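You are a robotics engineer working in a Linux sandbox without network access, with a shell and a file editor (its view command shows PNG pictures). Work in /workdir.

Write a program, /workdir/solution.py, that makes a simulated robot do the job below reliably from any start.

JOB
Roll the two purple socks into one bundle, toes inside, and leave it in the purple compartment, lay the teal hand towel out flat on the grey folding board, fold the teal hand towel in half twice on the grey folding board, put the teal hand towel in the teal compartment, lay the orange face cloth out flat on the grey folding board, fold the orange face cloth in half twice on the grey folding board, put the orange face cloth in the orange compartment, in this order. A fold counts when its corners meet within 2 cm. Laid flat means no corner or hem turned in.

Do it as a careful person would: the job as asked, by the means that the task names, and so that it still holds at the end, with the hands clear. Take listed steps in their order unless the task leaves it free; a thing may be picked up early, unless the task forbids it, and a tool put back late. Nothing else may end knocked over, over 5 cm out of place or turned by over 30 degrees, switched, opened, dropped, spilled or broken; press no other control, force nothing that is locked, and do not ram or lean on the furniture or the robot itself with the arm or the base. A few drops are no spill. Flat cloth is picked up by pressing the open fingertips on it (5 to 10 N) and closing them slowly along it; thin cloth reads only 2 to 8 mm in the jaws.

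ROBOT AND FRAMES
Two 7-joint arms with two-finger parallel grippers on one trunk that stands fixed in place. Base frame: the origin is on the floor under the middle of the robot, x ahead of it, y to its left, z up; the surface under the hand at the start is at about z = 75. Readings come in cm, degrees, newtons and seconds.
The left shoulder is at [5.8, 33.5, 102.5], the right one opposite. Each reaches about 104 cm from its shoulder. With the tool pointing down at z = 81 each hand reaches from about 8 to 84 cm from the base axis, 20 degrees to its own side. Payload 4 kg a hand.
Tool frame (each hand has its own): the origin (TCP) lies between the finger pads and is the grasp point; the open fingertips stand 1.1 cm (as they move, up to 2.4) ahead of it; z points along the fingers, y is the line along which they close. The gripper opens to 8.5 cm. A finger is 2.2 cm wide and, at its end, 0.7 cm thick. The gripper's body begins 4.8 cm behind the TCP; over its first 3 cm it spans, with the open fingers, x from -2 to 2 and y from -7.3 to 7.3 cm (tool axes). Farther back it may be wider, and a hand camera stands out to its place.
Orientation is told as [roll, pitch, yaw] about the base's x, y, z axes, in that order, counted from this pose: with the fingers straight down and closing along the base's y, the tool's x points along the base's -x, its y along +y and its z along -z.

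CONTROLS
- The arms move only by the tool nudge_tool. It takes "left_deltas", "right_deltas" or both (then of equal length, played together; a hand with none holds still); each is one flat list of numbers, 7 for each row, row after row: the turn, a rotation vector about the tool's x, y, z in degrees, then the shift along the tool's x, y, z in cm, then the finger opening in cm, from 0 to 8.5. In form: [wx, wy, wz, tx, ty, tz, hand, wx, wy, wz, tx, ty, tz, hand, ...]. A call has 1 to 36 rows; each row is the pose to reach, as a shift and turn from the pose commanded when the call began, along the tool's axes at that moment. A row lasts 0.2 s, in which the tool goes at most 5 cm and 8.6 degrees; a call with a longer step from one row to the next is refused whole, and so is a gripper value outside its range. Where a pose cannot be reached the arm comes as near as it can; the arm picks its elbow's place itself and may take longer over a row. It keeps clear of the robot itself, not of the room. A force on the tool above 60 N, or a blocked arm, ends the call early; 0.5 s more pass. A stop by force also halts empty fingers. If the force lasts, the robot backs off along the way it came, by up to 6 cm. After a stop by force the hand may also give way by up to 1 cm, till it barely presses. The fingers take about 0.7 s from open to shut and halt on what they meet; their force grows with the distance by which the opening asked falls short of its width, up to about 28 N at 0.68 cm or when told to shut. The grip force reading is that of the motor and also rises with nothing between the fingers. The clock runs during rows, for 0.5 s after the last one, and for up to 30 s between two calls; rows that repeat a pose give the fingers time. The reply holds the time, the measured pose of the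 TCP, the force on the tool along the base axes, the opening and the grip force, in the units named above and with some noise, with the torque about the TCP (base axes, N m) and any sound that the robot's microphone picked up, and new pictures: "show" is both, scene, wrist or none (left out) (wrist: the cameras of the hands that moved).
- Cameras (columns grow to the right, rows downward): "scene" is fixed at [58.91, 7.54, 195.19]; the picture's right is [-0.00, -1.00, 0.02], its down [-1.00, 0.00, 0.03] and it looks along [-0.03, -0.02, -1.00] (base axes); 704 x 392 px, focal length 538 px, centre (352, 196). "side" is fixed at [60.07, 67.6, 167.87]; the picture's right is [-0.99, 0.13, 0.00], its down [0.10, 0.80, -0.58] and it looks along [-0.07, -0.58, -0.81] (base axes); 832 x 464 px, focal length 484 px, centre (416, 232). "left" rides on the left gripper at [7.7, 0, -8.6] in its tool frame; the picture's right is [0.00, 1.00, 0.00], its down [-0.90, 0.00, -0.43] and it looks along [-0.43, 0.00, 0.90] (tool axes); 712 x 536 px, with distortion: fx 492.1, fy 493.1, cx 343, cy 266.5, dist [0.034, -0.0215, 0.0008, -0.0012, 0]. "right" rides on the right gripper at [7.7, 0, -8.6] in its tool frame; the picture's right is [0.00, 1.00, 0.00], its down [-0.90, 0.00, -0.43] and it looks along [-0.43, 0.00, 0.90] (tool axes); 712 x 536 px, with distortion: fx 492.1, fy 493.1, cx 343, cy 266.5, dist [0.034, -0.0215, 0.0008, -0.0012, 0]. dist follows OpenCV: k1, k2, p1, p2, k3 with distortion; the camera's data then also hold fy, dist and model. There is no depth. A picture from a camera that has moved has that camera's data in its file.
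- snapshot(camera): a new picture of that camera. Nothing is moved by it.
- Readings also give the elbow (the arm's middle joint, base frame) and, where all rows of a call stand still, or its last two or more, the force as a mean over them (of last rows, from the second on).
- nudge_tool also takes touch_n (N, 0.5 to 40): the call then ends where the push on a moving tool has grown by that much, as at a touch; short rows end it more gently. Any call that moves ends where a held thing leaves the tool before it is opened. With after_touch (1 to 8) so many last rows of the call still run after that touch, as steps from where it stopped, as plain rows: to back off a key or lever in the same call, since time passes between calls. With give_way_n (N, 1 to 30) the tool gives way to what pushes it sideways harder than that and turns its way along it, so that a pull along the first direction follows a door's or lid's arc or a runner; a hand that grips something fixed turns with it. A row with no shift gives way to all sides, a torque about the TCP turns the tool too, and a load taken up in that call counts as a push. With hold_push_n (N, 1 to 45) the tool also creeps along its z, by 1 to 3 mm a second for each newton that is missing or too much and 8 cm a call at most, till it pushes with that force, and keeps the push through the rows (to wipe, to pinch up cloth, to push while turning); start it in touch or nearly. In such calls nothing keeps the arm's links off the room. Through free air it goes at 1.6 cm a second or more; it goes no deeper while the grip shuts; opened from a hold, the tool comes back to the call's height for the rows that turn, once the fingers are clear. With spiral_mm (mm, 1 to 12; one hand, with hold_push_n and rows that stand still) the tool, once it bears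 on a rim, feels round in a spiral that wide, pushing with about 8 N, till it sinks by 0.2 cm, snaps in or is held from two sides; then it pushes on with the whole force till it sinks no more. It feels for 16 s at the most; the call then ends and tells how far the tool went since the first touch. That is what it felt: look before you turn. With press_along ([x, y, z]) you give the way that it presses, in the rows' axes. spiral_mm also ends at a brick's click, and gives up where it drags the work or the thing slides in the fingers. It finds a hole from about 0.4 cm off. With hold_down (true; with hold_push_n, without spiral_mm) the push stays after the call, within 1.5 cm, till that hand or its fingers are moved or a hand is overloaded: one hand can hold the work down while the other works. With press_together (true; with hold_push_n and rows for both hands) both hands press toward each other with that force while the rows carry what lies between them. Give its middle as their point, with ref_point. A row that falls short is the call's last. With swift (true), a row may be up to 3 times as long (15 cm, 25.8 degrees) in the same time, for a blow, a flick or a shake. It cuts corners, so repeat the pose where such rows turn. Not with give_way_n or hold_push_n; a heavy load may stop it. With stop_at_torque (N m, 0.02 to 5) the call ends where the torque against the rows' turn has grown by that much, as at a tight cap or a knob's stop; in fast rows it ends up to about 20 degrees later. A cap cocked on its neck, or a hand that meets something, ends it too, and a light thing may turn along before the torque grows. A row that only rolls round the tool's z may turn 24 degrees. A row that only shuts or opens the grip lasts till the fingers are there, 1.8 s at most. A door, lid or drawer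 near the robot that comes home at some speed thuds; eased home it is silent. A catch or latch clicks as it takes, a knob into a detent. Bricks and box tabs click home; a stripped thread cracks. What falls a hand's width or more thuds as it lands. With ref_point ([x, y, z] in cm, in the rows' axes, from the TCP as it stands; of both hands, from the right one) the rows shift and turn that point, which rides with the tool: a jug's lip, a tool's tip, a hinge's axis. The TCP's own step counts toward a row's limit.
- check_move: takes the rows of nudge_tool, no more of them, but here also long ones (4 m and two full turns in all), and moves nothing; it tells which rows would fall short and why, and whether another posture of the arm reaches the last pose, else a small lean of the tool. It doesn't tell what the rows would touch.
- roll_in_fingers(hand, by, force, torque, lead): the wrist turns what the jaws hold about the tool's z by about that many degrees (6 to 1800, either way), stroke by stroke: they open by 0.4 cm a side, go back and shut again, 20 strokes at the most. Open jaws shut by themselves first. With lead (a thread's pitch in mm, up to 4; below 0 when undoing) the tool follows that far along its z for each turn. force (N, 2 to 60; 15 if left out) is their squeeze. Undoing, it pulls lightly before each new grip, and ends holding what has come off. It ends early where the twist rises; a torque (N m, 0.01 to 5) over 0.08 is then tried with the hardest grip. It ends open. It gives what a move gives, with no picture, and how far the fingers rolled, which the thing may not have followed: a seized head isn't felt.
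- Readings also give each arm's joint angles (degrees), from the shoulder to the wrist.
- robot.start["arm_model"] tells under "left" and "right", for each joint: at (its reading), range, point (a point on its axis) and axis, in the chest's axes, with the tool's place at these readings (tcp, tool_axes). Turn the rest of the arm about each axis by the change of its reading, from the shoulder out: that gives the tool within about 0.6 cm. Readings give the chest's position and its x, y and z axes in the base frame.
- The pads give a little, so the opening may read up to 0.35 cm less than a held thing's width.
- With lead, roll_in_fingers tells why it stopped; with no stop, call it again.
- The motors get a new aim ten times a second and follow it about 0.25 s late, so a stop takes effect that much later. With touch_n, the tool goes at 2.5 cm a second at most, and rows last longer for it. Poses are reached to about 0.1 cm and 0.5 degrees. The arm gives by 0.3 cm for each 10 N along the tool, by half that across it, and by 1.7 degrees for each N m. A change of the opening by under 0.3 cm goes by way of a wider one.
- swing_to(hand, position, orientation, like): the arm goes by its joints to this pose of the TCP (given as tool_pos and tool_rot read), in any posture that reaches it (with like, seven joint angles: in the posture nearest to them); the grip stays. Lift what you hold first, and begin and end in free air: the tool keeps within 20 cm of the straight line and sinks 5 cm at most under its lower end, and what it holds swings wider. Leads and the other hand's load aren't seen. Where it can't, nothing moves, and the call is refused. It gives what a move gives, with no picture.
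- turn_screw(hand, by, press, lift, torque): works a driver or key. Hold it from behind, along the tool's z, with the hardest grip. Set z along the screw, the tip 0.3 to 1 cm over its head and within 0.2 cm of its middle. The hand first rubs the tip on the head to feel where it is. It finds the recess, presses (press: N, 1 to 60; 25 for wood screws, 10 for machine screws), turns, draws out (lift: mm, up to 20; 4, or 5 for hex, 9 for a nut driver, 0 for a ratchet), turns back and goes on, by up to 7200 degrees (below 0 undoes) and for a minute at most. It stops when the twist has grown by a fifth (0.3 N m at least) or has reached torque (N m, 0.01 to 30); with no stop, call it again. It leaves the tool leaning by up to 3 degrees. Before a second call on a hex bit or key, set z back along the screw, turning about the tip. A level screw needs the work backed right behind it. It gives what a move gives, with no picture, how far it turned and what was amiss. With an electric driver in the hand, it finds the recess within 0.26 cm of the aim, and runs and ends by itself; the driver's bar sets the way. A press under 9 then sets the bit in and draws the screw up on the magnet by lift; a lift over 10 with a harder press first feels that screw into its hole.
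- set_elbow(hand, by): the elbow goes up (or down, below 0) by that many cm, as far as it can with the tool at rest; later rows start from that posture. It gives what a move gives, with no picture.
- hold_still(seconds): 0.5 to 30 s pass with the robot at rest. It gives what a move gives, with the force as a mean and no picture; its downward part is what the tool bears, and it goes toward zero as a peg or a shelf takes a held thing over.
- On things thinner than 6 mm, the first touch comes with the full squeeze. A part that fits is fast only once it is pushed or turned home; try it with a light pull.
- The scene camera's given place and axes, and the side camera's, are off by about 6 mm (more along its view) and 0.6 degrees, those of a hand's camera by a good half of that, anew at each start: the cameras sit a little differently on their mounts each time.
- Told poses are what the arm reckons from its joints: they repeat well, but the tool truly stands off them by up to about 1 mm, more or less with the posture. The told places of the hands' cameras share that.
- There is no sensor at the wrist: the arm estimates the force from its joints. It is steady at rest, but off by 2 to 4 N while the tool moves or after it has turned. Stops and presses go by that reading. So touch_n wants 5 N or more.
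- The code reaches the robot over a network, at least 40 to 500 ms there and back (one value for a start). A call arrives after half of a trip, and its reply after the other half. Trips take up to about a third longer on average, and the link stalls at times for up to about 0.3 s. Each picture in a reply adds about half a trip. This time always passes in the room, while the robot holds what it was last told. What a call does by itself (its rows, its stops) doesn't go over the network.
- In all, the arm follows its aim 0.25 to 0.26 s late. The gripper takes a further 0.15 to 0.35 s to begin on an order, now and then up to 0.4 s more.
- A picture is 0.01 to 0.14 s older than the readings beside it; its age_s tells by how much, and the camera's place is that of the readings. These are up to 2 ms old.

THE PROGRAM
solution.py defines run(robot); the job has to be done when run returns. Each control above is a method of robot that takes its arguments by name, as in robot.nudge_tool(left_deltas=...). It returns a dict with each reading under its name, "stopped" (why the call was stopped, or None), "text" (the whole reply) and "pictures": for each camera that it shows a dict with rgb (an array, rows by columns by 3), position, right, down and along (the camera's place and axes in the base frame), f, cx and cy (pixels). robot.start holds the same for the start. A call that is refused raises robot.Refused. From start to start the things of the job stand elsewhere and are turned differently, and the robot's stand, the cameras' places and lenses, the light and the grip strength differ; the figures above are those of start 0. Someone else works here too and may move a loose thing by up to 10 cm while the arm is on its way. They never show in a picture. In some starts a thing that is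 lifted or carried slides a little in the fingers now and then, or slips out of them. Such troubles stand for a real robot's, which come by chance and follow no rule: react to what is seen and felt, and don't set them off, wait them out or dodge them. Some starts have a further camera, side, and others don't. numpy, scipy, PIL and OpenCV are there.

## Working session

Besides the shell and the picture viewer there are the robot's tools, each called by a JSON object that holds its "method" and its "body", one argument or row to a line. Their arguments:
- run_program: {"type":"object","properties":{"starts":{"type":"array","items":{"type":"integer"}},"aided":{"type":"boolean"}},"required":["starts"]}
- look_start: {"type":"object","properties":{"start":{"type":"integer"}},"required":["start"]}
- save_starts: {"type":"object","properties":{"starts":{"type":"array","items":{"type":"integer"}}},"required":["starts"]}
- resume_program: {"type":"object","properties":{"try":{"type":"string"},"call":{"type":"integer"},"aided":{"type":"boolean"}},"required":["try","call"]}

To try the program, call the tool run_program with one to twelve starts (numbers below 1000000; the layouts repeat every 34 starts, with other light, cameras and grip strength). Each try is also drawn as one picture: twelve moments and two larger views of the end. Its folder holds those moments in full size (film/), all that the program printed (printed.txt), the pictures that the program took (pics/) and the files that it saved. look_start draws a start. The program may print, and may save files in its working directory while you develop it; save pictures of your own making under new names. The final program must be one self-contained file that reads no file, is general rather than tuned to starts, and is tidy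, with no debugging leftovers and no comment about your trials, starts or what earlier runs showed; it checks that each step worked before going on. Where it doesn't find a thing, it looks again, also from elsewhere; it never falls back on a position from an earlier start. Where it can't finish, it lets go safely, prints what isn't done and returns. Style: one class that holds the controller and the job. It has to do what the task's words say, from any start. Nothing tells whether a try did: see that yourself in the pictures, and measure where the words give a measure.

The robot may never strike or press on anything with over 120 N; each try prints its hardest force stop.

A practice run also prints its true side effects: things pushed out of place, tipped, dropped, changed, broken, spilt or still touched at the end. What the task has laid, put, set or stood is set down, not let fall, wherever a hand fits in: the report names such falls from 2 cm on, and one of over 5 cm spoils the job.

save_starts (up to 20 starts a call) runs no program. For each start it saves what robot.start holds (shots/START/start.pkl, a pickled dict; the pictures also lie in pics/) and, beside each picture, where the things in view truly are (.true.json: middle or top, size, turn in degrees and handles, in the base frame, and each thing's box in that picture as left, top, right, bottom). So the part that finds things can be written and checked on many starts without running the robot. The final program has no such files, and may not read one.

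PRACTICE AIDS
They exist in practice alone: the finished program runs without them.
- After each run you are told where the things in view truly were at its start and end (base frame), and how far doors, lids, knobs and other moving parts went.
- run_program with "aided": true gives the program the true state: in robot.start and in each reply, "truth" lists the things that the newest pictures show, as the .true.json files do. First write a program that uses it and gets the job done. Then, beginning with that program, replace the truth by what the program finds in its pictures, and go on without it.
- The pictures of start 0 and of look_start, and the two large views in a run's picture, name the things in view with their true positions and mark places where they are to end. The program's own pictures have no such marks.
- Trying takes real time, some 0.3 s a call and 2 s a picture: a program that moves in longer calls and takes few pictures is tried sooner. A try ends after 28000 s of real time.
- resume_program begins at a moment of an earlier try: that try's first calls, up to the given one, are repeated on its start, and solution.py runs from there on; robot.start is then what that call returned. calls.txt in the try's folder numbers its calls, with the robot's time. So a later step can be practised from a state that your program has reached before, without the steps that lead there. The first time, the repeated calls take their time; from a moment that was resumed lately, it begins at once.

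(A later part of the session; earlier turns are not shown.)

View /workdir/pics/m.jpg

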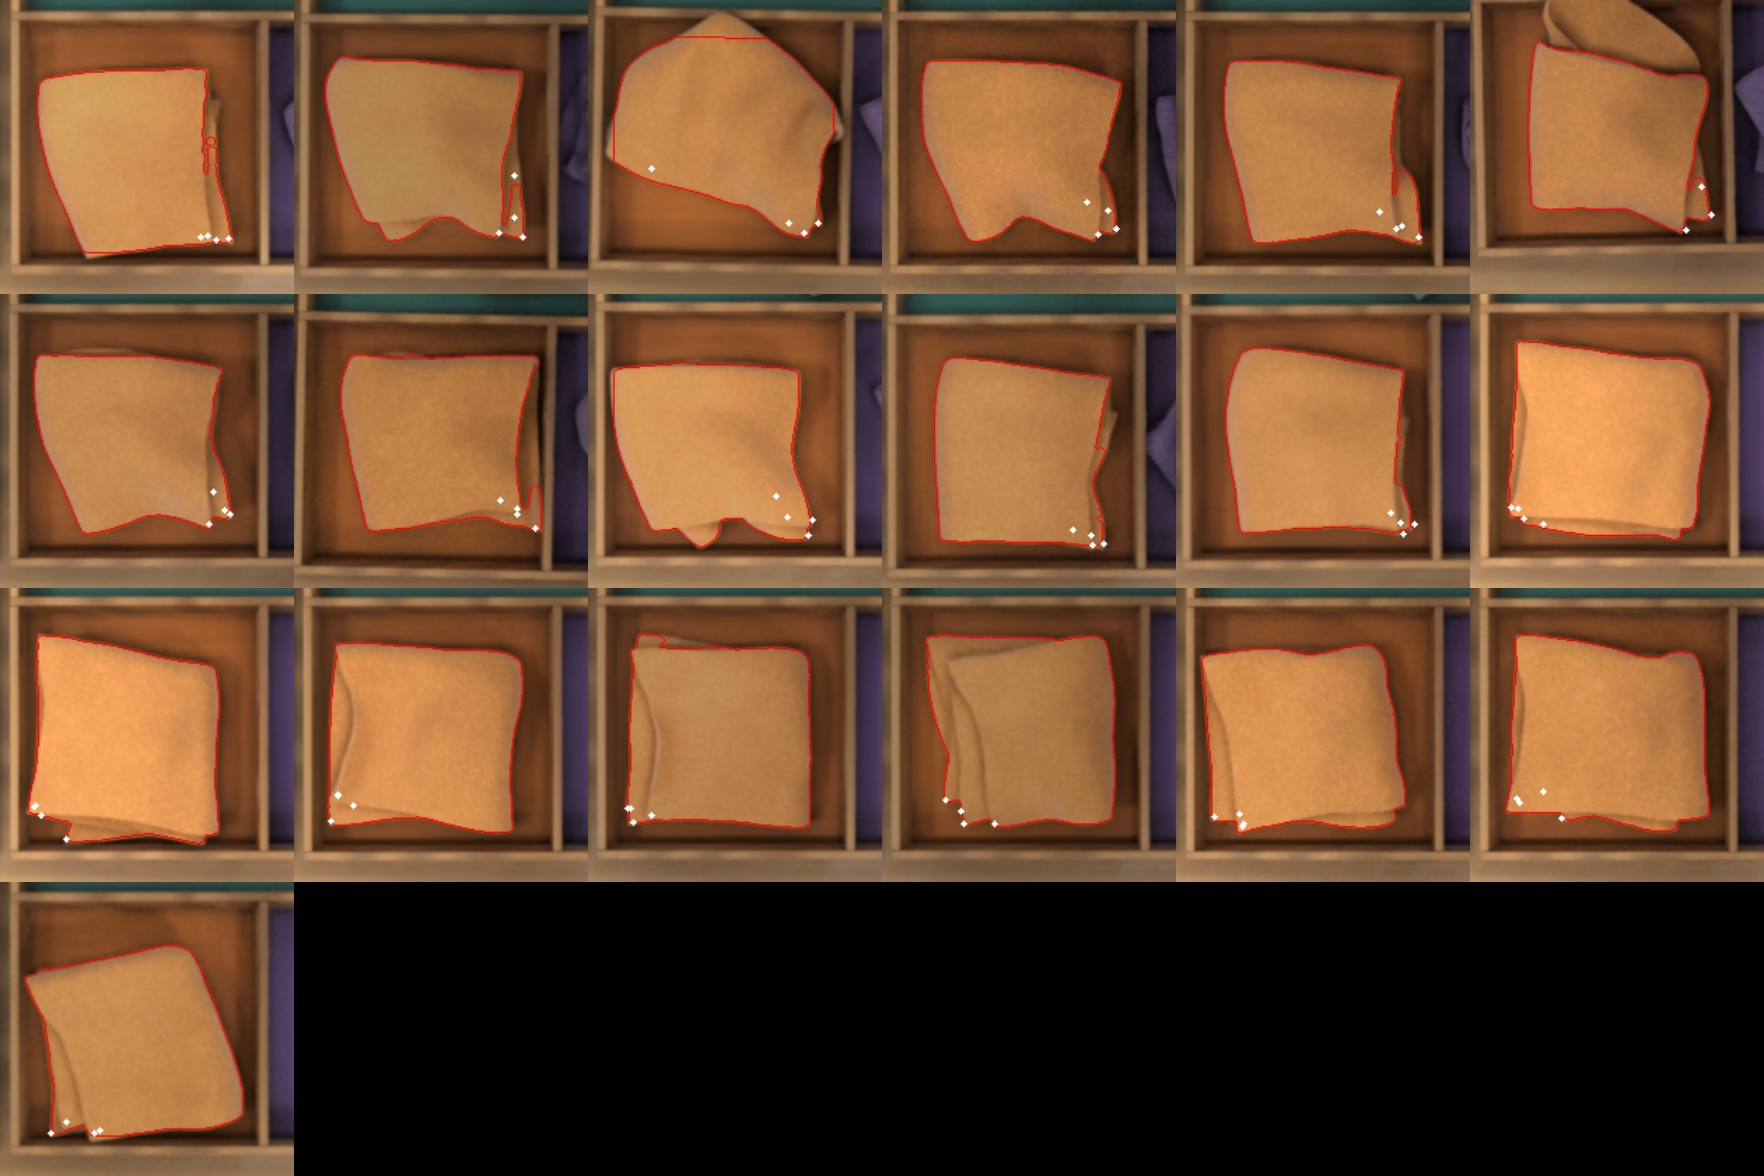

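{"method": "run_program", "body": {
  "starts": [79,80,81,82,83,84,85,86,87,88,89,90],
  "aided": true
}}

```text
start 79: the program ran to its end; ended at 751 s after 238 calls; force stops 0; side effects: hand towel is still touched; picture: runs/014_start79/film.png
truly, at the start (base frame, cm): purple compartment top [58.9, -45.0, 75.5], turned -90.0 degrees; purple sock middle [64.0, 6.5, 76.5], its own corners (two of the hem, then the upper outer ends) [[50.5, -7.1, 76.8], [71.7, 2.1, 76.3], [73.2, 24.5, 76.4], [65.1, 24.6, 76.7]], the middle of its top edge [61.9, 5.1, 76.4], 100% lying open; purple sock middle [76.7, 0.3, 76.5], its own corners (two of the hem, then the upper outer ends) [[63.2, -13.4, 76.8], [84.4, -4.1, 76.3], [85.9, 18.2, 76.4], [77.8, 18.4, 76.7]], the middle of its top edge [74.5, -1.1, 76.4], 100% lying open; teal hand towel middle [74.1, 38.0, 77.1], its own corners [[62.1, 46.6, 76.2], [65.6, 28.9, 75.7], [80.5, 29.3, 79.9], [82.2, 47.5, 77.6]], 35% lying open; grey folding board top [67.7, 3.5, 76.2], turned -91.0 degrees; teal compartment top [76.1, -36.5, 75.5], turned -90.0 degrees; orange face cloth middle [55.6, 37.3, 77.0], its own corners [[60.1, 45.3, 81.5], [49.2, 46.1, 76.6], [50.7, 31.9, 80.9], [61.1, 28.7, 75.7]], 44% lying open; orange compartment top [58.9, -29.3, 75.5], turned -90.0 degrees; cream wash tray middle [65.6, 37.9, 76.7], turned -88.0 degrees; grey folding board middle [67.7, 3.5, 75.6], turned -91.0 degrees
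truly, at the end (base frame, cm): purple compartment top [58.2, -43.0, 75.5], turned -91.0 degrees; purple sock middle [58.2, -41.0, 78.1], its own corners (two of the hem, then the upper outer ends) [[55.9, -38.8, 78.5], [62.7, -36.3, 77.6], [63.8, -41.2, 76.0], [57.1, -39.1, 75.7]], the middle of its top edge [53.8, -38.8, 77.2], 25% lying open; purple sock middle [56.5, -41.2, 78.0], its own corners (two of the hem, then the upper outer ends) [[54.1, -39.2, 77.9], [61.3, -38.7, 78.5], [62.4, -39.9, 75.8], [55.7, -38.8, 75.7]], the middle of its top edge [52.1, -39.4, 76.9], 22% lying open; teal hand towel middle [69.2, -15.9, 79.3], its own corners [[66.4, -13.0, 77.5], [64.3, -11.1, 77.1], [72.4, -23.3, 80.1], [79.2, -16.2, 83.7]], 21% lying open; grey folding board top [67.7, 3.5, 76.2], turned -91.0 degrees; teal compartment top [75.6, -34.8, 75.5], turned -91.0 degrees; orange face cloth middle [55.9, 37.2, 76.9], its own corners [[63.0, 45.4, 80.7], [49.2, 46.1, 76.5], [50.7, 31.9, 80.8], [61.1, 28.7, 75.6]], 50% lying open; orange compartment top [58.5, -27.3, 75.5], turned -91.0 degrees; wooden linen sorter middle [67.0, -34.6, 76.6], turned -91.0 degrees; grey folding board middle [67.7, 3.5, 75.6], turned -91.0 degrees

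start 80: the program ran to its end; ended at 1001 s after 381 calls; force stops 0; side effects: face cloth is still touched; picture: runs/014_start80/film.png
truly, at the start (base frame, cm): purple compartment top [58.9, -45.0, 75.5], turned -90.0 degrees; purple sock middle [64.7, 6.7, 76.5], its own corners (two of the hem, then the upper outer ends) [[51.5, -7.2, 76.8], [72.6, 2.5, 76.3], [73.6, 24.9, 76.4], [65.5, 24.9, 76.7]], the middle of its top edge [62.6, 5.3, 76.4], 100% lying open; purple sock middle [77.5, 0.7, 76.5], its own corners (two of the hem, then the upper outer ends) [[64.3, -13.2, 76.8], [85.4, -3.5, 76.3], [86.4, 18.9, 76.4], [78.3, 18.9, 76.7]], the middle of its top edge [75.4, -0.7, 76.4], 100% lying open; teal hand towel middle [77.6, 40.0, 77.1], its own corners [[65.7, 48.7, 76.2], [69.0, 30.9, 75.7], [83.9, 31.3, 79.9], [85.7, 49.4, 77.6]], 36% lying open; grey folding board top [68.5, 3.8, 76.2], turned -90.0 degrees; teal compartment top [76.1, -36.5, 75.5], turned -90.0 degrees; orange face cloth middle [59.0, 39.3, 77.0], its own corners [[63.7, 47.4, 81.5], [52.7, 48.2, 76.6], [54.2, 34.0, 80.9], [64.6, 30.8, 75.7]], 45% lying open; orange compartment top [58.9, -29.3, 75.5], turned -90.0 degrees; grey folding board middle [68.5, 3.8, 75.6], turned -90.0 degrees; cream wash tray middle [69.1, 39.9, 76.7], turned -88.0 degrees; wooden linen sorter middle [67.5, -36.5, 76.6], turned -90.0 degrees
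truly, at the end (base frame, cm): purple compartment top [58.9, -45.0, 75.5], turned -90.0 degrees; purple sock middle [67.5, 70.0, 79.0], its own corners (two of the hem, then the upper outer ends) [[63.6, 64.3, 75.6], [69.2, 74.3, 76.0], [63.9, 78.1, 80.0], [62.8, 71.9, 80.9]], the middle of its top edge [68.3, 67.4, 80.6], 43% lying open; purple sock middle [57.2, -65.9, 77.6], its own corners (two of the hem, then the upper outer ends) [[47.5, -61.5, 75.4], [62.7, -71.8, 80.4], [61.4, -61.9, 76.8], [55.4, -61.7, 76.7]], the middle of its top edge [58.2, -65.3, 79.1], 44% lying open; teal hand towel middle [77.5, 39.9, 77.1], its own corners [[64.0, 47.5, 75.7], [69.0, 30.9, 75.6], [83.9, 31.3, 79.8], [85.7, 49.4, 77.5]], 37% lying open; grey folding board top [68.5, 3.8, 76.2], turned -90.0 degrees; teal compartment top [76.1, -36.5, 75.5], turned -90.0 degrees; orange face cloth middle [60.7, 1.0, 77.0], its own corners [[59.4, -8.7, 77.4], [67.0, -13.2, 76.5], [72.0, 10.8, 76.6], [55.5, 14.2, 79.1]], 65% lying open; orange compartment top [58.9, -29.3, 75.5], turned -90.0 degrees; grey folding board middle [68.5, 3.8, 75.6], turned -90.0 degrees; wooden linen sorter middle [67.5, -36.5, 76.6], turned -90.0 degrees; cream wash tray middle [69.1, 39.9, 76.7], turned -88.0 degrees

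start 81: the program ran to its end; ended at 820 s after 262 calls; force stops 0; side effects: hand towel is still touched; picture: runs/014_start81/film.png
truly, at the start (base frame, cm): purple compartment top [53.9, -50.0, 75.5], turned -90.0 degrees; purple sock middle [59.7, 1.7, 76.5], its own corners (two of the hem, then the upper outer ends) [[46.5, -12.2, 76.8], [67.6, -2.5, 76.3], [68.6, 19.9, 76.4], [60.5, 19.9, 76.7]], the middle of its top edge [57.6, 0.3, 76.4], 100% lying open; purple sock middle [72.5, -4.3, 76.5], its own corners (two of the hem, then the upper outer ends) [[59.3, -18.2, 76.8], [80.4, -8.5, 76.3], [81.4, 13.9, 76.4], [73.3, 13.9, 76.7]], the middle of its top edge [70.4, -5.7, 76.4], 100% lying open; teal hand towel middle [71.0, 34.4, 77.1], its own corners [[59.8, 43.9, 76.2], [61.8, 26.0, 75.7], [76.7, 25.2, 79.9], [79.9, 43.2, 77.6]], 36% lying open; grey folding board top [63.5, -1.2, 76.2], turned -90.0 degrees; teal compartment top [71.1, -41.5, 75.5], turned -90.0 degrees; orange face cloth middle [52.5, 35.1, 77.0], its own corners [[57.7, 42.8, 81.5], [46.9, 44.5, 76.6], [47.3, 30.2, 80.9], [57.4, 26.2, 75.7]], 44% lying open; orange compartment top [53.9, -34.3, 75.5], turned -90.0 degrees; cream wash tray middle [62.6, 34.9, 76.7], turned -92.0 degrees; grey folding board middle [63.5, -1.2, 75.6], turned -90.0 degrees; wooden linen sorter middle [62.5, -41.5, 76.6], turned -90.0 degrees
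truly, at the end (base frame, cm): purple compartment top [53.9, -50.0, 75.5], turned -90.0 degrees; purple sock middle [53.4, -48.9, 77.7], its own corners (two of the hem, then the upper outer ends) [[51.2, -50.4, 79.2], [59.3, -52.8, 80.4], [57.3, -40.6, 76.7], [49.7, -40.6, 77.0]], the middle of its top edge [50.0, -49.1, 80.5], 39% lying open; purple sock middle [52.2, -49.5, 77.8], its own corners (two of the hem, then the upper outer ends) [[50.9, -48.8, 79.3], [56.6, -51.8, 78.5], [58.8, -46.7, 76.5], [53.7, -45.2, 78.7]], the middle of its top edge [48.1, -49.8, 79.5], 25% lying open; teal hand towel middle [57.0, 0.2, 77.2], its own corners [[66.3, -11.7, 76.5], [48.6, -20.2, 76.5], [63.6, 12.9, 76.4], [49.0, 20.9, 78.0]], 51% lying open; grey folding board top [63.5, -1.2, 76.2], turned -90.0 degrees; teal compartment top [71.1, -41.5, 75.5], turned -90.0 degrees; orange face cloth middle [52.9, 35.1, 76.9], its own corners [[60.4, 42.6, 80.8], [46.9, 44.5, 76.5], [47.3, 30.1, 80.9], [57.4, 26.2, 75.6]], 50% lying open; orange compartment top [53.9, -34.3, 75.5], turned -90.0 degrees; grey folding board middle [63.5, -1.2, 75.6], turned -90.0 degrees; cream wash tray middle [62.6, 34.9, 76.7], turned -92.0 degrees; wooden linen sorter middle [62.5, -41.5, 76.6], turned -90.0 degrees

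start 82: the program ran to its end; ended at 987 s after 366 calls; force stops 0; side effects: hand towel is still touched; picture: runs/014_start82/film.png
truly, at the start (base frame, cm): purple sock middle [49.7, 6.7, 76.5], its own corners (two of the hem, then the upper outer ends) [[36.5, -7.2, 76.8], [57.6, 2.5, 76.3], [58.6, 24.9, 76.4], [50.5, 24.9, 76.7]], the middle of its top edge [47.6, 5.3, 76.4], 100% lying open; purple sock middle [62.5, 0.7, 76.5], its own corners (two of the hem, then the upper outer ends) [[49.3, -13.2, 76.8], [70.4, -3.5, 76.3], [71.4, 18.9, 76.4], [63.3, 18.9, 76.7]], the middle of its top edge [60.4, -0.7, 76.4], 100% lying open; teal hand towel middle [59.0, 38.0, 77.1], its own corners [[47.2, 46.8, 76.2], [50.4, 29.0, 75.7], [65.3, 29.2, 79.9], [67.3, 47.4, 77.6]], 36% lying open; grey folding board top [53.5, 3.8, 76.2], turned -90.0 degrees; teal compartment top [61.1, -36.5, 75.5], turned -90.0 degrees; orange face cloth middle [40.5, 37.5, 77.0], its own corners [[45.2, 45.5, 81.5], [34.2, 46.5, 76.6], [35.6, 32.2, 80.9], [45.9, 28.9, 75.7]], 44% lying open; orange compartment top [43.9, -29.3, 75.5], turned -90.0 degrees; grey folding board middle [53.5, 3.8, 75.6], turned -90.0 degrees; cream wash tray middle [50.6, 38.0, 76.7], turned -88.0 degrees; wooden linen sorter middle [52.5, -36.5, 76.6], turned -90.0 degrees
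truly, at the end (base frame, cm): purple sock middle [52.2, 70.3, 79.2], its own corners (two of the hem, then the upper outer ends) [[48.0, 64.6, 76.3], [55.4, 75.0, 75.1], [46.5, 77.8, 79.3], [45.6, 71.2, 80.0]], the middle of its top edge [53.4, 68.0, 77.2], 43% lying open; purple sock middle [38.7, -66.7, 77.2], its own corners (two of the hem, then the upper outer ends) [[30.2, -60.8, 75.0], [36.0, -73.5, 76.0], [44.2, -62.8, 78.1], [39.0, -64.3, 76.8]], the middle of its top edge [38.1, -66.7, 78.9], 49% lying open; teal hand towel middle [45.2, 7.2, 77.6], its own corners [[52.2, 3.0, 76.5], [42.2, -14.4, 79.4], [52.0, 14.8, 76.8], [49.8, 18.1, 76.6]], 32% lying open; grey folding board top [53.5, 3.8, 76.2], turned -90.0 degrees; teal compartment top [61.1, -36.5, 75.5], turned -90.0 degrees; orange face cloth middle [40.8, 37.5, 76.9], its own corners [[48.2, 45.5, 80.7], [34.2, 46.4, 76.5], [35.6, 32.2, 80.9], [45.9, 28.9, 75.6]], 50% lying open; grey folding board middle [53.5, 3.8, 75.6], turned -90.0 degrees; cream wash tray middle [50.6, 38.0, 76.7], turned -88.0 degrees; wooden linen sorter middle [52.5, -36.5, 76.6], turned -90.0 degrees

start 83: the program ran to its end; ended at 958 s after 342 calls; force stops 0; side effects: hand towel is still touched; picture: runs/014_start83/film.png
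truly, at the start (base frame, cm): purple compartment top [53.9, -45.0, 75.5], turned -90.0 degrees; purple sock middle [59.7, 6.7, 76.5], its own corners (two of the hem, then the upper outer ends) [[46.5, -7.2, 76.8], [67.6, 2.5, 76.3], [68.6, 24.9, 76.4], [60.5, 24.9, 76.7]], the middle of its top edge [57.6, 5.3, 76.4], 100% lying open; purple sock middle [72.5, 0.7, 76.5], its own corners (two of the hem, then the upper outer ends) [[59.3, -13.2, 76.8], [80.4, -3.5, 76.3], [81.4, 18.9, 76.4], [73.3, 18.9, 76.7]], the middle of its top edge [70.4, -0.7, 76.4], 100% lying open; teal hand towel middle [70.6, 37.5, 77.1], its own corners [[58.7, 46.4, 76.2], [62.0, 28.6, 75.7], [76.9, 28.8, 79.9], [78.8, 46.9, 77.6]], 36% lying open; grey folding board top [63.5, 3.8, 76.2], turned -90.0 degrees; teal compartment top [71.1, -36.5, 75.5], turned -90.0 degrees; orange face cloth middle [52.0, 37.1, 77.0], its own corners [[56.7, 45.1, 81.5], [45.8, 46.0, 76.6], [47.2, 31.8, 80.9], [57.5, 28.5, 75.7]], 45% lying open; orange compartment top [53.9, -29.3, 75.5], turned -90.0 degrees; cream wash tray middle [62.1, 37.5, 76.7], turned -88.0 degrees; grey folding board middle [63.5, 3.8, 75.6], turned -90.0 degrees; wooden linen sorter middle [62.5, -36.5, 76.6], turned -90.0 degrees
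truly, at the end (base frame, cm): purple compartment top [53.6, -44.9, 75.5], turned -90.0 degrees; purple sock middle [62.7, 71.3, 79.4], its own corners (two of the hem, then the upper outer ends) [[56.7, 64.9, 76.9], [67.0, 70.9, 75.2], [56.6, 75.8, 79.8], [58.6, 70.8, 81.4]], the middle of its top edge [65.0, 70.7, 82.1], 46% lying open; purple sock middle [49.6, -68.4, 77.5], its own corners (two of the hem, then the upper outer ends) [[39.0, -69.6, 75.4], [50.5, -73.1, 80.9], [55.1, -62.7, 78.0], [53.8, -62.4, 78.1]], the middle of its top edge [50.9, -67.6, 78.4], 46% lying open; teal hand towel middle [55.8, 7.5, 77.1], its own corners [[67.2, -8.6, 76.5], [48.0, -13.2, 77.3], [60.4, 22.5, 76.7], [52.4, 17.7, 77.0]], 57% lying open; grey folding board top [63.5, 3.8, 76.2], turned -90.0 degrees; teal compartment top [70.8, -36.5, 75.5], turned -90.0 degrees; orange face cloth middle [52.3, 37.0, 76.9], its own corners [[59.3, 45.3, 80.9], [45.8, 45.9, 76.5], [47.1, 31.7, 80.7], [57.4, 28.4, 75.6]], 50% lying open; orange compartment top [53.7, -29.2, 75.5], turned -90.0 degrees; grey folding board middle [63.5, 3.8, 75.6], turned -90.0 degrees; cream wash tray middle [62.1, 37.4, 76.7], turned -89.0 degrees; wooden linen sorter middle [62.2, -36.5, 76.6], turned -90.0 degrees

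start 84: the program ran to its end; ended at 854 s after 311 calls; force stops 0; side effects: none; picture: runs/014_start84/film.png
truly, at the start (base frame, cm): purple compartment top [53.9, -45.0, 75.5], turned -90.0 degrees; purple sock middle [59.7, 6.7, 76.5], its own corners (two of the hem, then the upper outer ends) [[46.5, -7.2, 76.8], [67.6, 2.5, 76.3], [68.6, 24.9, 76.4], [60.5, 24.9, 76.7]], the middle of its top edge [57.6, 5.3, 76.4], 100% lying open; purple sock middle [72.5, 0.7, 76.5], its own corners (two of the hem, then the upper outer ends) [[59.3, -13.2, 76.8], [80.4, -3.5, 76.3], [81.4, 18.9, 76.4], [73.3, 18.9, 76.7]], the middle of its top edge [70.4, -0.7, 76.4], 100% lying open; teal hand towel middle [70.8, 37.4, 77.1], its own corners [[59.6, 47.0, 76.2], [61.5, 29.1, 75.7], [76.4, 28.2, 79.9], [79.6, 46.2, 77.6]], 36% lying open; grey folding board top [63.5, 3.8, 76.2], turned -90.0 degrees; teal compartment top [71.1, -36.5, 75.5], turned -90.0 degrees; orange face cloth middle [52.2, 38.3, 77.0], its own corners [[57.5, 45.9, 81.5], [46.6, 47.6, 76.6], [47.0, 33.3, 80.9], [57.1, 29.3, 75.7]], 44% lying open; orange compartment top [53.9, -29.3, 75.5], turned -90.0 degrees; cream wash tray middle [62.3, 38.0, 76.7], turned -93.0 degrees; grey folding board middle [63.5, 3.8, 75.6], turned -90.0 degrees; folded grey t-shirt middle [52.1, 75.0, 78.1], turned -89.0 degrees; folded grey t-shirt middle [51.6, 74.4, 76.0], turned -91.0 degrees
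truly, at the end (base frame, cm): purple compartment top [53.9, -45.0, 75.5], turned -90.0 degrees; purple sock middle [63.2, 69.7, 78.9], its own corners (two of the hem, then the upper outer ends) [[58.5, 64.5, 76.1], [63.7, 74.4, 75.1], [59.0, 77.6, 79.6], [57.8, 71.1, 80.0]], the middle of its top edge [64.0, 66.9, 79.1], 41% lying open; purple sock middle [50.2, -66.4, 77.7], its own corners (two of the hem, then the upper outer ends) [[42.8, -61.4, 75.1], [50.5, -72.8, 77.0], [55.0, -62.6, 78.2], [49.6, -63.3, 76.7]], the middle of its top edge [48.3, -65.8, 79.6], 43% lying open; teal hand towel middle [70.7, 37.4, 77.1], its own corners [[57.9, 46.2, 75.7], [61.5, 29.1, 75.7], [76.4, 28.2, 79.9], [79.6, 46.2, 77.5]], 37% lying open; grey folding board top [63.5, 3.8, 76.2], turned -90.0 degrees; teal compartment top [71.1, -36.5, 75.5], turned -90.0 degrees; orange face cloth middle [54.9, -4.5, 77.5], its own corners [[50.5, -10.7, 76.5], [49.2, -9.1, 78.8], [49.7, -11.2, 77.9], [49.7, -11.2, 77.3]], 27% lying open; orange compartment top [53.9, -29.3, 75.5], turned -90.0 degrees; cream wash tray middle [62.3, 38.0, 76.7], turned -92.0 degrees; grey folding board middle [63.5, 3.8, 75.6], turned -90.0 degrees; wooden linen sorter middle [62.5, -36.5, 76.6], turned -90.0 degrees; folded grey t-shirt middle [52.1, 75.0, 78.1], turned -89.0 degrees; folded grey t-shirt middle [51.6, 74.4, 76.0], turned -91.0 degrees

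start 85: the program ran to its end; ended at 861 s after 292 calls; force stops 0; side effects: hand towel is still touched; picture: runs/014_start85/film.png
truly, at the start (base frame, cm): purple compartment top [53.9, -50.0, 75.5], turned -90.0 degrees; purple sock middle [59.0, 1.4, 76.5], its own corners (two of the hem, then the upper outer ends) [[46.0, -12.7, 76.8], [66.9, -2.7, 76.3], [67.6, 19.7, 76.4], [59.5, 19.6, 76.7]], the middle of its top edge [57.0, 0.0, 76.4], 100% lying open; purple sock middle [71.9, -4.4, 76.5], its own corners (two of the hem, then the upper outer ends) [[58.8, -18.5, 76.8], [79.8, -8.6, 76.3], [80.5, 13.8, 76.4], [72.4, 13.7, 76.7]], the middle of its top edge [69.8, -5.9, 76.4], 100% lying open; teal hand towel middle [72.5, 35.2, 77.1], its own corners [[60.7, 44.1, 76.2], [63.8, 26.3, 75.7], [78.7, 26.4, 79.9], [80.8, 44.6, 77.6]], 36% lying open; grey folding board top [62.8, -1.5, 76.2], turned -89.0 degrees; teal compartment top [71.1, -41.5, 75.5], turned -90.0 degrees; orange face cloth middle [53.9, 34.9, 77.0], its own corners [[58.7, 42.8, 81.5], [47.7, 43.8, 76.6], [49.0, 29.6, 80.9], [59.3, 26.2, 75.7]], 45% lying open; orange compartment top [53.9, -34.3, 75.5], turned -90.0 degrees; grey folding board middle [62.8, -1.5, 75.6], turned -89.0 degrees; wooden linen sorter middle [62.5, -41.5, 76.6], turned -90.0 degrees; cream wash tray middle [64.0, 35.3, 76.7], turned -89.0 degrees
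truly, at the end (base frame, cm): purple compartment top [53.9, -50.0, 75.5], turned -90.0 degrees; purple sock middle [53.2, -49.4, 78.0], its own corners (two of the hem, then the upper outer ends) [[50.5, -48.3, 79.4], [57.6, -44.3, 77.5], [57.5, -46.8, 76.4], [53.1, -46.0, 76.4]], the middle of its top edge [48.5, -46.8, 77.7], 26% lying open; purple sock middle [51.5, -49.8, 78.0], its own corners (two of the hem, then the upper outer ends) [[50.0, -51.1, 77.8], [56.0, -46.0, 76.9], [56.5, -48.2, 76.2], [49.8, -46.9, 75.8]], the middle of its top edge [47.2, -49.0, 78.8], 20% lying open; teal hand towel middle [67.3, 1.5, 108.2], its own corners [[63.8, -5.1, 106.6], [64.1, -8.1, 104.3], [65.7, 8.9, 100.2], [66.4, 10.9, 99.2]], 14% lying open; grey folding board top [62.8, -1.5, 76.2], turned -89.0 degrees; teal compartment top [71.1, -41.5, 75.5], turned -90.0 degrees; orange face cloth middle [54.3, 34.8, 76.9], its own corners [[61.5, 42.7, 80.7], [47.7, 43.8, 76.5], [49.0, 29.5, 80.9], [59.4, 26.2, 75.6]], 50% lying open; orange compartment top [53.9, -34.3, 75.5], turned -90.0 degrees; grey folding board middle [62.8, -1.5, 75.6], turned -89.0 degrees

start 86: the program ran to its end; ended at 980 s after 373 calls; force stops 0; side effects: face cloth is still touched; picture: runs/014_start86/film.png
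truly, at the start (base frame, cm): purple compartment top [43.9, -40.0, 75.5], turned -90.0 degrees; purple sock middle [49.7, 11.7, 76.5], its own corners (two of the hem, then the upper outer ends) [[36.5, -2.2, 76.8], [57.6, 7.5, 76.3], [58.6, 29.9, 76.4], [50.5, 29.9, 76.7]], the middle of its top edge [47.6, 10.3, 76.4], 100% lying open; purple sock middle [62.5, 5.7, 76.5], its own corners (two of the hem, then the upper outer ends) [[49.3, -8.2, 76.8], [70.4, 1.5, 76.3], [71.4, 23.9, 76.4], [63.3, 23.9, 76.7]], the middle of its top edge [60.4, 4.3, 76.4], 100% lying open; teal hand towel middle [62.7, 45.2, 77.1], its own corners [[51.1, 54.3, 76.2], [53.9, 36.5, 75.7], [68.8, 36.3, 79.9], [71.2, 54.3, 77.6]], 36% lying open; grey folding board top [53.5, 8.8, 76.2], turned -90.0 degrees; teal compartment top [61.1, -31.5, 75.5], turned -90.0 degrees; orange face cloth middle [44.2, 45.3, 77.0], its own corners [[49.1, 53.1, 81.5], [38.2, 54.4, 76.6], [39.1, 40.1, 80.9], [49.4, 36.5, 75.7]], 44% lying open; orange compartment top [43.9, -24.3, 75.5], turned -90.0 degrees; cream wash tray middle [54.3, 45.4, 76.7], turned -90.0 degrees; grey folding board middle [53.5, 8.8, 75.6], turned -90.0 degrees
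truly, at the end (base frame, cm): purple compartment top [43.9, -39.9, 75.5], turned -90.0 degrees; purple sock middle [52.6, 75.3, 79.1], its own corners (two of the hem, then the upper outer ends) [[48.9, 69.6, 76.3], [54.0, 79.1, 75.1], [47.8, 83.2, 79.6], [47.1, 77.2, 81.1]], the middle of its top edge [54.2, 71.9, 80.1], 43% lying open; purple sock middle [40.9, -61.1, 77.4], its own corners (two of the hem, then the upper outer ends) [[32.0, -54.3, 75.2], [43.6, -67.9, 77.4], [47.4, -58.4, 76.4], [43.1, -55.1, 76.4]], the middle of its top edge [43.2, -62.6, 79.0], 49% lying open; teal hand towel middle [62.7, 45.2, 77.1], its own corners [[49.5, 53.5, 75.8], [53.8, 36.5, 75.6], [68.7, 36.3, 79.9], [71.2, 54.3, 77.5]], 37% lying open; grey folding board top [53.5, 8.8, 76.2], turned -90.0 degrees; teal compartment top [61.1, -31.5, 75.5], turned -90.0 degrees; orange face cloth middle [43.6, 5.6, 77.0], its own corners [[47.2, 19.4, 76.5], [53.1, -4.6, 76.5], [49.0, -5.7, 76.5], [42.5, 16.4, 76.5]], 53% lying open; orange compartment top [43.9, -24.2, 75.5], turned -90.0 degrees; grey folding board middle [53.5, 8.8, 75.6], turned -90.0 degrees; wooden linen sorter middle [52.5, -31.5, 76.6], turned -90.0 degrees; cream wash tray middle [54.3, 45.4, 76.7], turned -90.0 degrees

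start 87: the program ran to its end; ended at 1026 s after 326 calls; force stops 0; side effects: face cloth is still touched; picture: runs/014_start87/film.png
truly, at the start (base frame, cm): purple compartment top [53.9, -35.0, 75.5], turned -90.0 degrees; purple sock middle [59.7, 16.7, 76.5], its own corners (two of the hem, then the upper outer ends) [[46.5, 2.8, 76.8], [67.6, 12.5, 76.3], [68.6, 34.9, 76.4], [60.5, 34.9, 76.7]], the middle of its top edge [57.6, 15.3, 76.4], 100% lying open; purple sock middle [72.5, 10.7, 76.5], its own corners (two of the hem, then the upper outer ends) [[59.3, -3.2, 76.8], [80.4, 6.5, 76.3], [81.4, 28.9, 76.4], [73.3, 28.9, 76.7]], the middle of its top edge [70.4, 9.3, 76.4], 100% lying open; teal hand towel middle [70.4, 49.7, 77.1], its own corners [[59.0, 59.1, 76.2], [61.4, 41.2, 75.7], [76.3, 40.7, 79.9], [79.1, 58.7, 77.6]], 36% lying open; grey folding board top [63.5, 13.8, 76.2], turned -90.0 degrees; teal compartment top [71.1, -26.5, 75.5], turned -90.0 degrees; orange face cloth middle [51.9, 50.1, 77.0], its own corners [[56.9, 57.9, 81.5], [46.0, 59.3, 76.6], [46.7, 45.0, 80.9], [56.9, 41.3, 75.7]], 45% lying open; orange compartment top [53.9, -19.3, 75.5], turned -90.0 degrees; cream wash tray middle [62.0, 50.1, 76.7], turned -91.0 degrees; grey folding board middle [63.5, 13.8, 75.6], turned -90.0 degrees; wooden linen sorter middle [62.5, -26.5, 76.6], turned -90.0 degrees
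truly, at the end (base frame, cm): purple compartment top [53.9, -34.9, 75.5], turned -90.0 degrees; purple sock middle [63.1, 78.3, 78.1], its own corners (two of the hem, then the upper outer ends) [[57.2, 74.3, 75.1], [66.1, 82.9, 75.1], [59.6, 87.5, 80.1], [56.1, 82.4, 79.5]], the middle of its top edge [65.6, 75.4, 75.6], 42% lying open; purple sock middle [51.2, -56.5, 77.6], its own corners (two of the hem, then the upper outer ends) [[40.6, -50.1, 75.2], [52.7, -63.6, 82.0], [55.4, -52.0, 77.6], [49.5, -52.4, 76.6]], the middle of its top edge [53.7, -56.7, 78.6], 50% lying open; teal hand towel middle [70.3, 49.7, 77.1], its own corners [[57.3, 58.1, 75.7], [61.4, 41.2, 75.6], [76.3, 40.7, 79.9], [79.1, 58.7, 77.5]], 36% lying open; grey folding board top [63.5, 13.8, 76.2], turned -90.0 degrees; teal compartment top [71.1, -26.5, 75.5], turned -90.0 degrees; orange face cloth middle [62.1, 10.1, 76.6], its own corners [[50.9, -2.1, 77.1], [73.8, -2.4, 76.5], [73.5, 22.4, 76.8], [51.2, 21.0, 78.7]], 97% lying open; orange compartment top [53.9, -19.2, 75.5], turned -90.0 degrees; grey folding board middle [63.5, 13.8, 75.6], turned -90.0 degrees; wooden linen sorter middle [62.5, -26.5, 76.6], turned -90.0 degrees; cream wash tray middle [62.0, 50.1, 76.7], turned -91.0 degrees

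start 88: the program ran to its end; ended at 796 s after 289 calls; force stops 0; side effects: hand towel is still touched; picture: runs/014_start88/film.png
truly, at the start (base frame, cm): purple compartment top [58.9, -50.0, 75.5], turned -90.0 degrees; purple sock middle [64.7, 1.7, 76.5], its own corners (two of the hem, then the upper outer ends) [[51.5, -12.2, 76.8], [72.6, -2.5, 76.3], [73.6, 19.9, 76.4], [65.5, 19.9, 76.7]], the middle of its top edge [62.6, 0.3, 76.4], 100% lying open; purple sock middle [77.5, -4.3, 76.5], its own corners (two of the hem, then the upper outer ends) [[64.3, -18.2, 76.8], [85.4, -8.5, 76.3], [86.4, 13.9, 76.4], [78.3, 13.9, 76.7]], the middle of its top edge [75.4, -5.7, 76.4], 100% lying open; teal hand towel middle [75.3, 34.2, 77.1], its own corners [[63.1, 42.4, 76.2], [67.2, 24.8, 75.7], [82.1, 25.8, 79.9], [83.1, 44.0, 77.6]], 36% lying open; grey folding board top [68.5, -1.2, 76.2], turned -90.0 degrees; teal compartment top [76.1, -41.5, 75.5], turned -90.0 degrees; orange face cloth middle [56.9, 32.8, 77.0], its own corners [[61.1, 41.0, 81.5], [50.2, 41.4, 76.6], [52.3, 27.2, 80.9], [62.8, 24.5, 75.7]], 44% lying open; orange compartment top [58.9, -34.3, 75.5], turned -90.0 degrees; grey folding board middle [68.5, -1.2, 75.6], turned -90.0 degrees; wooden linen sorter middle [67.5, -41.5, 76.6], turned -90.0 degrees; cream wash tray middle [66.9, 33.7, 76.7], turned -85.0 degrees
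truly, at the end (base frame, cm): purple compartment top [58.9, -50.0, 75.5], turned -90.0 degrees; purple sock middle [58.9, -50.6, 77.9], its own corners (two of the hem, then the upper outer ends) [[55.8, -49.0, 77.7], [62.8, -46.2, 76.4], [63.6, -48.7, 76.7], [57.1, -49.5, 75.7]], the middle of its top edge [54.8, -50.4, 76.0], 26% lying open; purple sock middle [56.7, -51.4, 77.7], its own corners (two of the hem, then the upper outer ends) [[54.4, -50.5, 77.1], [61.1, -48.8, 77.5], [62.3, -49.5, 76.3], [55.3, -49.0, 75.8]], the middle of its top edge [51.9, -51.8, 76.2], 22% lying open; teal hand towel middle [72.7, 3.8, 106.3], its own corners [[70.6, 15.3, 100.0], [69.4, 16.3, 92.4], [71.2, -4.9, 107.1], [72.7, -6.2, 104.8]], 16% lying open; grey folding board top [68.5, -1.2, 76.2], turned -90.0 degrees; teal compartment top [76.1, -41.5, 75.5], turned -90.0 degrees; orange face cloth middle [57.2, 32.8, 76.9], its own corners [[63.9, 41.1, 80.7], [50.2, 41.3, 76.5], [52.3, 27.2, 80.8], [62.8, 24.4, 75.6]], 49% lying open; orange compartment top [58.9, -34.3, 75.5], turned -90.0 degrees; grey folding board middle [68.5, -1.2, 75.6], turned -90.0 degrees

start 89: the program ran to its end; ended at 1036 s after 362 calls; force stops 0; side effects: none; picture: runs/014_start89/film.png
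truly, at the start (base frame, cm): purple compartment top [53.9, -45.0, 75.5], turned -90.0 degrees; purple sock middle [59.7, 6.7, 76.5], its own corners (two of the hem, then the upper outer ends) [[46.5, -7.2, 76.8], [67.6, 2.5, 76.3], [68.6, 24.9, 76.4], [60.5, 24.9, 76.7]], the middle of its top edge [57.6, 5.3, 76.4], 100% lying open; purple sock middle [72.5, 0.7, 76.5], its own corners (two of the hem, then the upper outer ends) [[59.3, -13.2, 76.8], [80.4, -3.5, 76.3], [81.4, 18.9, 76.4], [73.3, 18.9, 76.7]], the middle of its top edge [70.4, -0.7, 76.4], 100% lying open; teal hand towel middle [70.9, 38.0, 77.1], its own corners [[58.8, 46.6, 76.2], [62.5, 28.9, 75.7], [77.4, 29.4, 79.9], [78.9, 47.6, 77.6]], 36% lying open; grey folding board top [63.5, 3.8, 76.2], turned -90.0 degrees; teal compartment top [71.1, -36.5, 75.5], turned -90.0 degrees; orange face cloth middle [52.4, 37.1, 77.0], its own corners [[56.9, 45.2, 81.5], [45.9, 45.9, 76.6], [47.6, 31.7, 80.9], [58.0, 28.7, 75.7]], 45% lying open; orange compartment top [53.9, -29.3, 75.5], turned -90.0 degrees; cream wash tray middle [62.4, 37.8, 76.7], turned -87.0 degrees; grey folding board middle [63.5, 3.8, 75.6], turned -90.0 degrees; folded grey t-shirt middle [52.1, 75.0, 78.1], turned -89.0 degrees; folded grey t-shirt middle [51.6, 74.4, 76.0], turned -91.0 degrees
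truly, at the end (base frame, cm): purple compartment top [53.8, -45.0, 75.5], turned -90.0 degrees; purple sock middle [61.4, 70.5, 80.0], its own corners (two of the hem, then the upper outer ends) [[57.8, 64.7, 76.7], [64.5, 74.8, 75.2], [55.2, 76.2, 79.9], [56.2, 69.9, 80.0]], the middle of its top edge [63.3, 67.7, 80.9], 39% lying open; purple sock middle [52.4, -67.2, 78.0], its own corners (two of the hem, then the upper outer ends) [[43.5, -61.1, 75.1], [51.7, -69.0, 83.4], [57.7, -68.4, 76.4], [54.0, -64.4, 78.2]], the middle of its top edge [56.6, -65.6, 78.4], 38% lying open; teal hand towel middle [70.8, 38.0, 77.1], its own corners [[56.4, 44.7, 75.9], [62.4, 28.9, 75.6], [77.4, 29.4, 79.9], [78.9, 47.6, 77.5]], 37% lying open; grey folding board top [63.5, 3.8, 76.2], turned -90.0 degrees; teal compartment top [71.0, -36.5, 75.5], turned -90.0 degrees; orange face cloth middle [61.5, 1.4, 76.5], its own corners [[74.3, 14.4, 76.5], [49.4, 13.6, 76.9], [49.2, -10.4, 77.3], [73.5, -10.7, 76.5]], 100% lying open; orange compartment top [53.8, -29.3, 75.5], turned -90.0 degrees; cream wash tray middle [62.4, 37.8, 76.7], turned -87.0 degrees; wooden linen sorter middle [62.4, -36.5, 76.6], turned -90.0 degrees; grey folding board middle [63.5, 3.8, 75.6], turned -90.0 degrees

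start 90: the program ran to its end; ended at 922 s after 304 calls; force stops 0; side effects: none; picture: runs/014_start90/film.png
truly, at the start (base frame, cm): purple compartment top [53.9, -45.0, 75.5], turned -90.0 degrees; purple sock middle [59.7, 6.7, 76.5], its own corners (two of the hem, then the upper outer ends) [[46.5, -7.2, 76.8], [67.6, 2.5, 76.3], [68.6, 24.9, 76.4], [60.5, 24.9, 76.7]], the middle of its top edge [57.6, 5.3, 76.4], 100% lying open; purple sock middle [72.5, 0.7, 76.5], its own corners (two of the hem, then the upper outer ends) [[59.3, -13.2, 76.8], [80.4, -3.5, 76.3], [81.4, 18.9, 76.4], [73.3, 18.9, 76.7]], the middle of its top edge [70.4, -0.7, 76.4], 100% lying open; teal hand towel middle [71.4, 37.8, 77.1], its own corners [[59.8, 46.8, 76.2], [62.6, 29.0, 75.7], [77.5, 28.9, 79.9], [79.9, 47.0, 77.6]], 35% lying open; grey folding board top [63.5, 3.8, 76.2], turned -90.0 degrees; teal compartment top [71.1, -36.5, 75.5], turned -90.0 degrees; orange face cloth middle [52.9, 37.7, 77.0], its own corners [[57.7, 45.6, 81.5], [46.8, 46.8, 76.6], [47.9, 32.5, 80.9], [58.1, 29.0, 75.7]], 45% lying open; orange compartment top [53.9, -29.3, 75.5], turned -90.0 degrees; grey folding board middle [63.5, 3.8, 75.6], turned -90.0 degrees; cream wash tray middle [63.0, 37.9, 76.7], turned -90.0 degrees; wooden linen sorter middle [62.5, -36.5, 76.6], turned -90.0 degrees
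truly, at the end (base frame, cm): purple compartment top [53.9, -45.0, 75.5], turned -90.0 degrees; purple sock middle [63.1, 70.0, 78.3], its own corners (two of the hem, then the upper outer ends) [[55.2, 65.2, 77.1], [66.6, 76.0, 75.3], [57.8, 76.4, 80.1], [57.0, 70.2, 80.0]], the middle of its top edge [66.7, 67.9, 75.9], 48% lying open; purple sock middle [50.6, -66.1, 77.6], its own corners (two of the hem, then the upper outer ends) [[43.1, -57.9, 75.1], [48.8, -72.1, 79.5], [57.4, -64.9, 77.0], [53.6, -61.3, 76.6]], the middle of its top edge [50.9, -65.9, 80.6], 49% lying open; teal hand towel middle [54.2, -6.9, 77.4], its own corners [[47.5, -17.4, 77.5], [48.1, -15.6, 78.4], [48.3, -15.4, 76.5], [48.1, -15.9, 77.1]], 27% lying open; grey folding board top [63.5, 3.8, 76.2], turned -90.0 degrees; teal compartment top [71.1, -36.5, 75.5], turned -90.0 degrees; orange face cloth middle [53.2, 37.7, 76.9], its own corners [[60.3, 45.9, 81.0], [46.8, 46.8, 76.5], [47.9, 32.5, 80.8], [58.1, 29.0, 75.6]], 50% lying open; orange compartment top [53.9, -29.3, 75.5], turned -90.0 degrees; cream wash tray middle [63.0, 37.9, 76.7], turned -90.0 degrees; grey folding board middle [63.5, 3.8, 75.6], turned -90.0 degrees; wooden linen sorter middle [62.5, -36.5, 76.6], turned -90.0 degrees; folded grey t-shirt middle [52.1, 75.0, 78.1], turned -89.0 degrees; folded grey t-shirt middle [51.6, 74.4, 76.0], turned -91.0 degrees
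```

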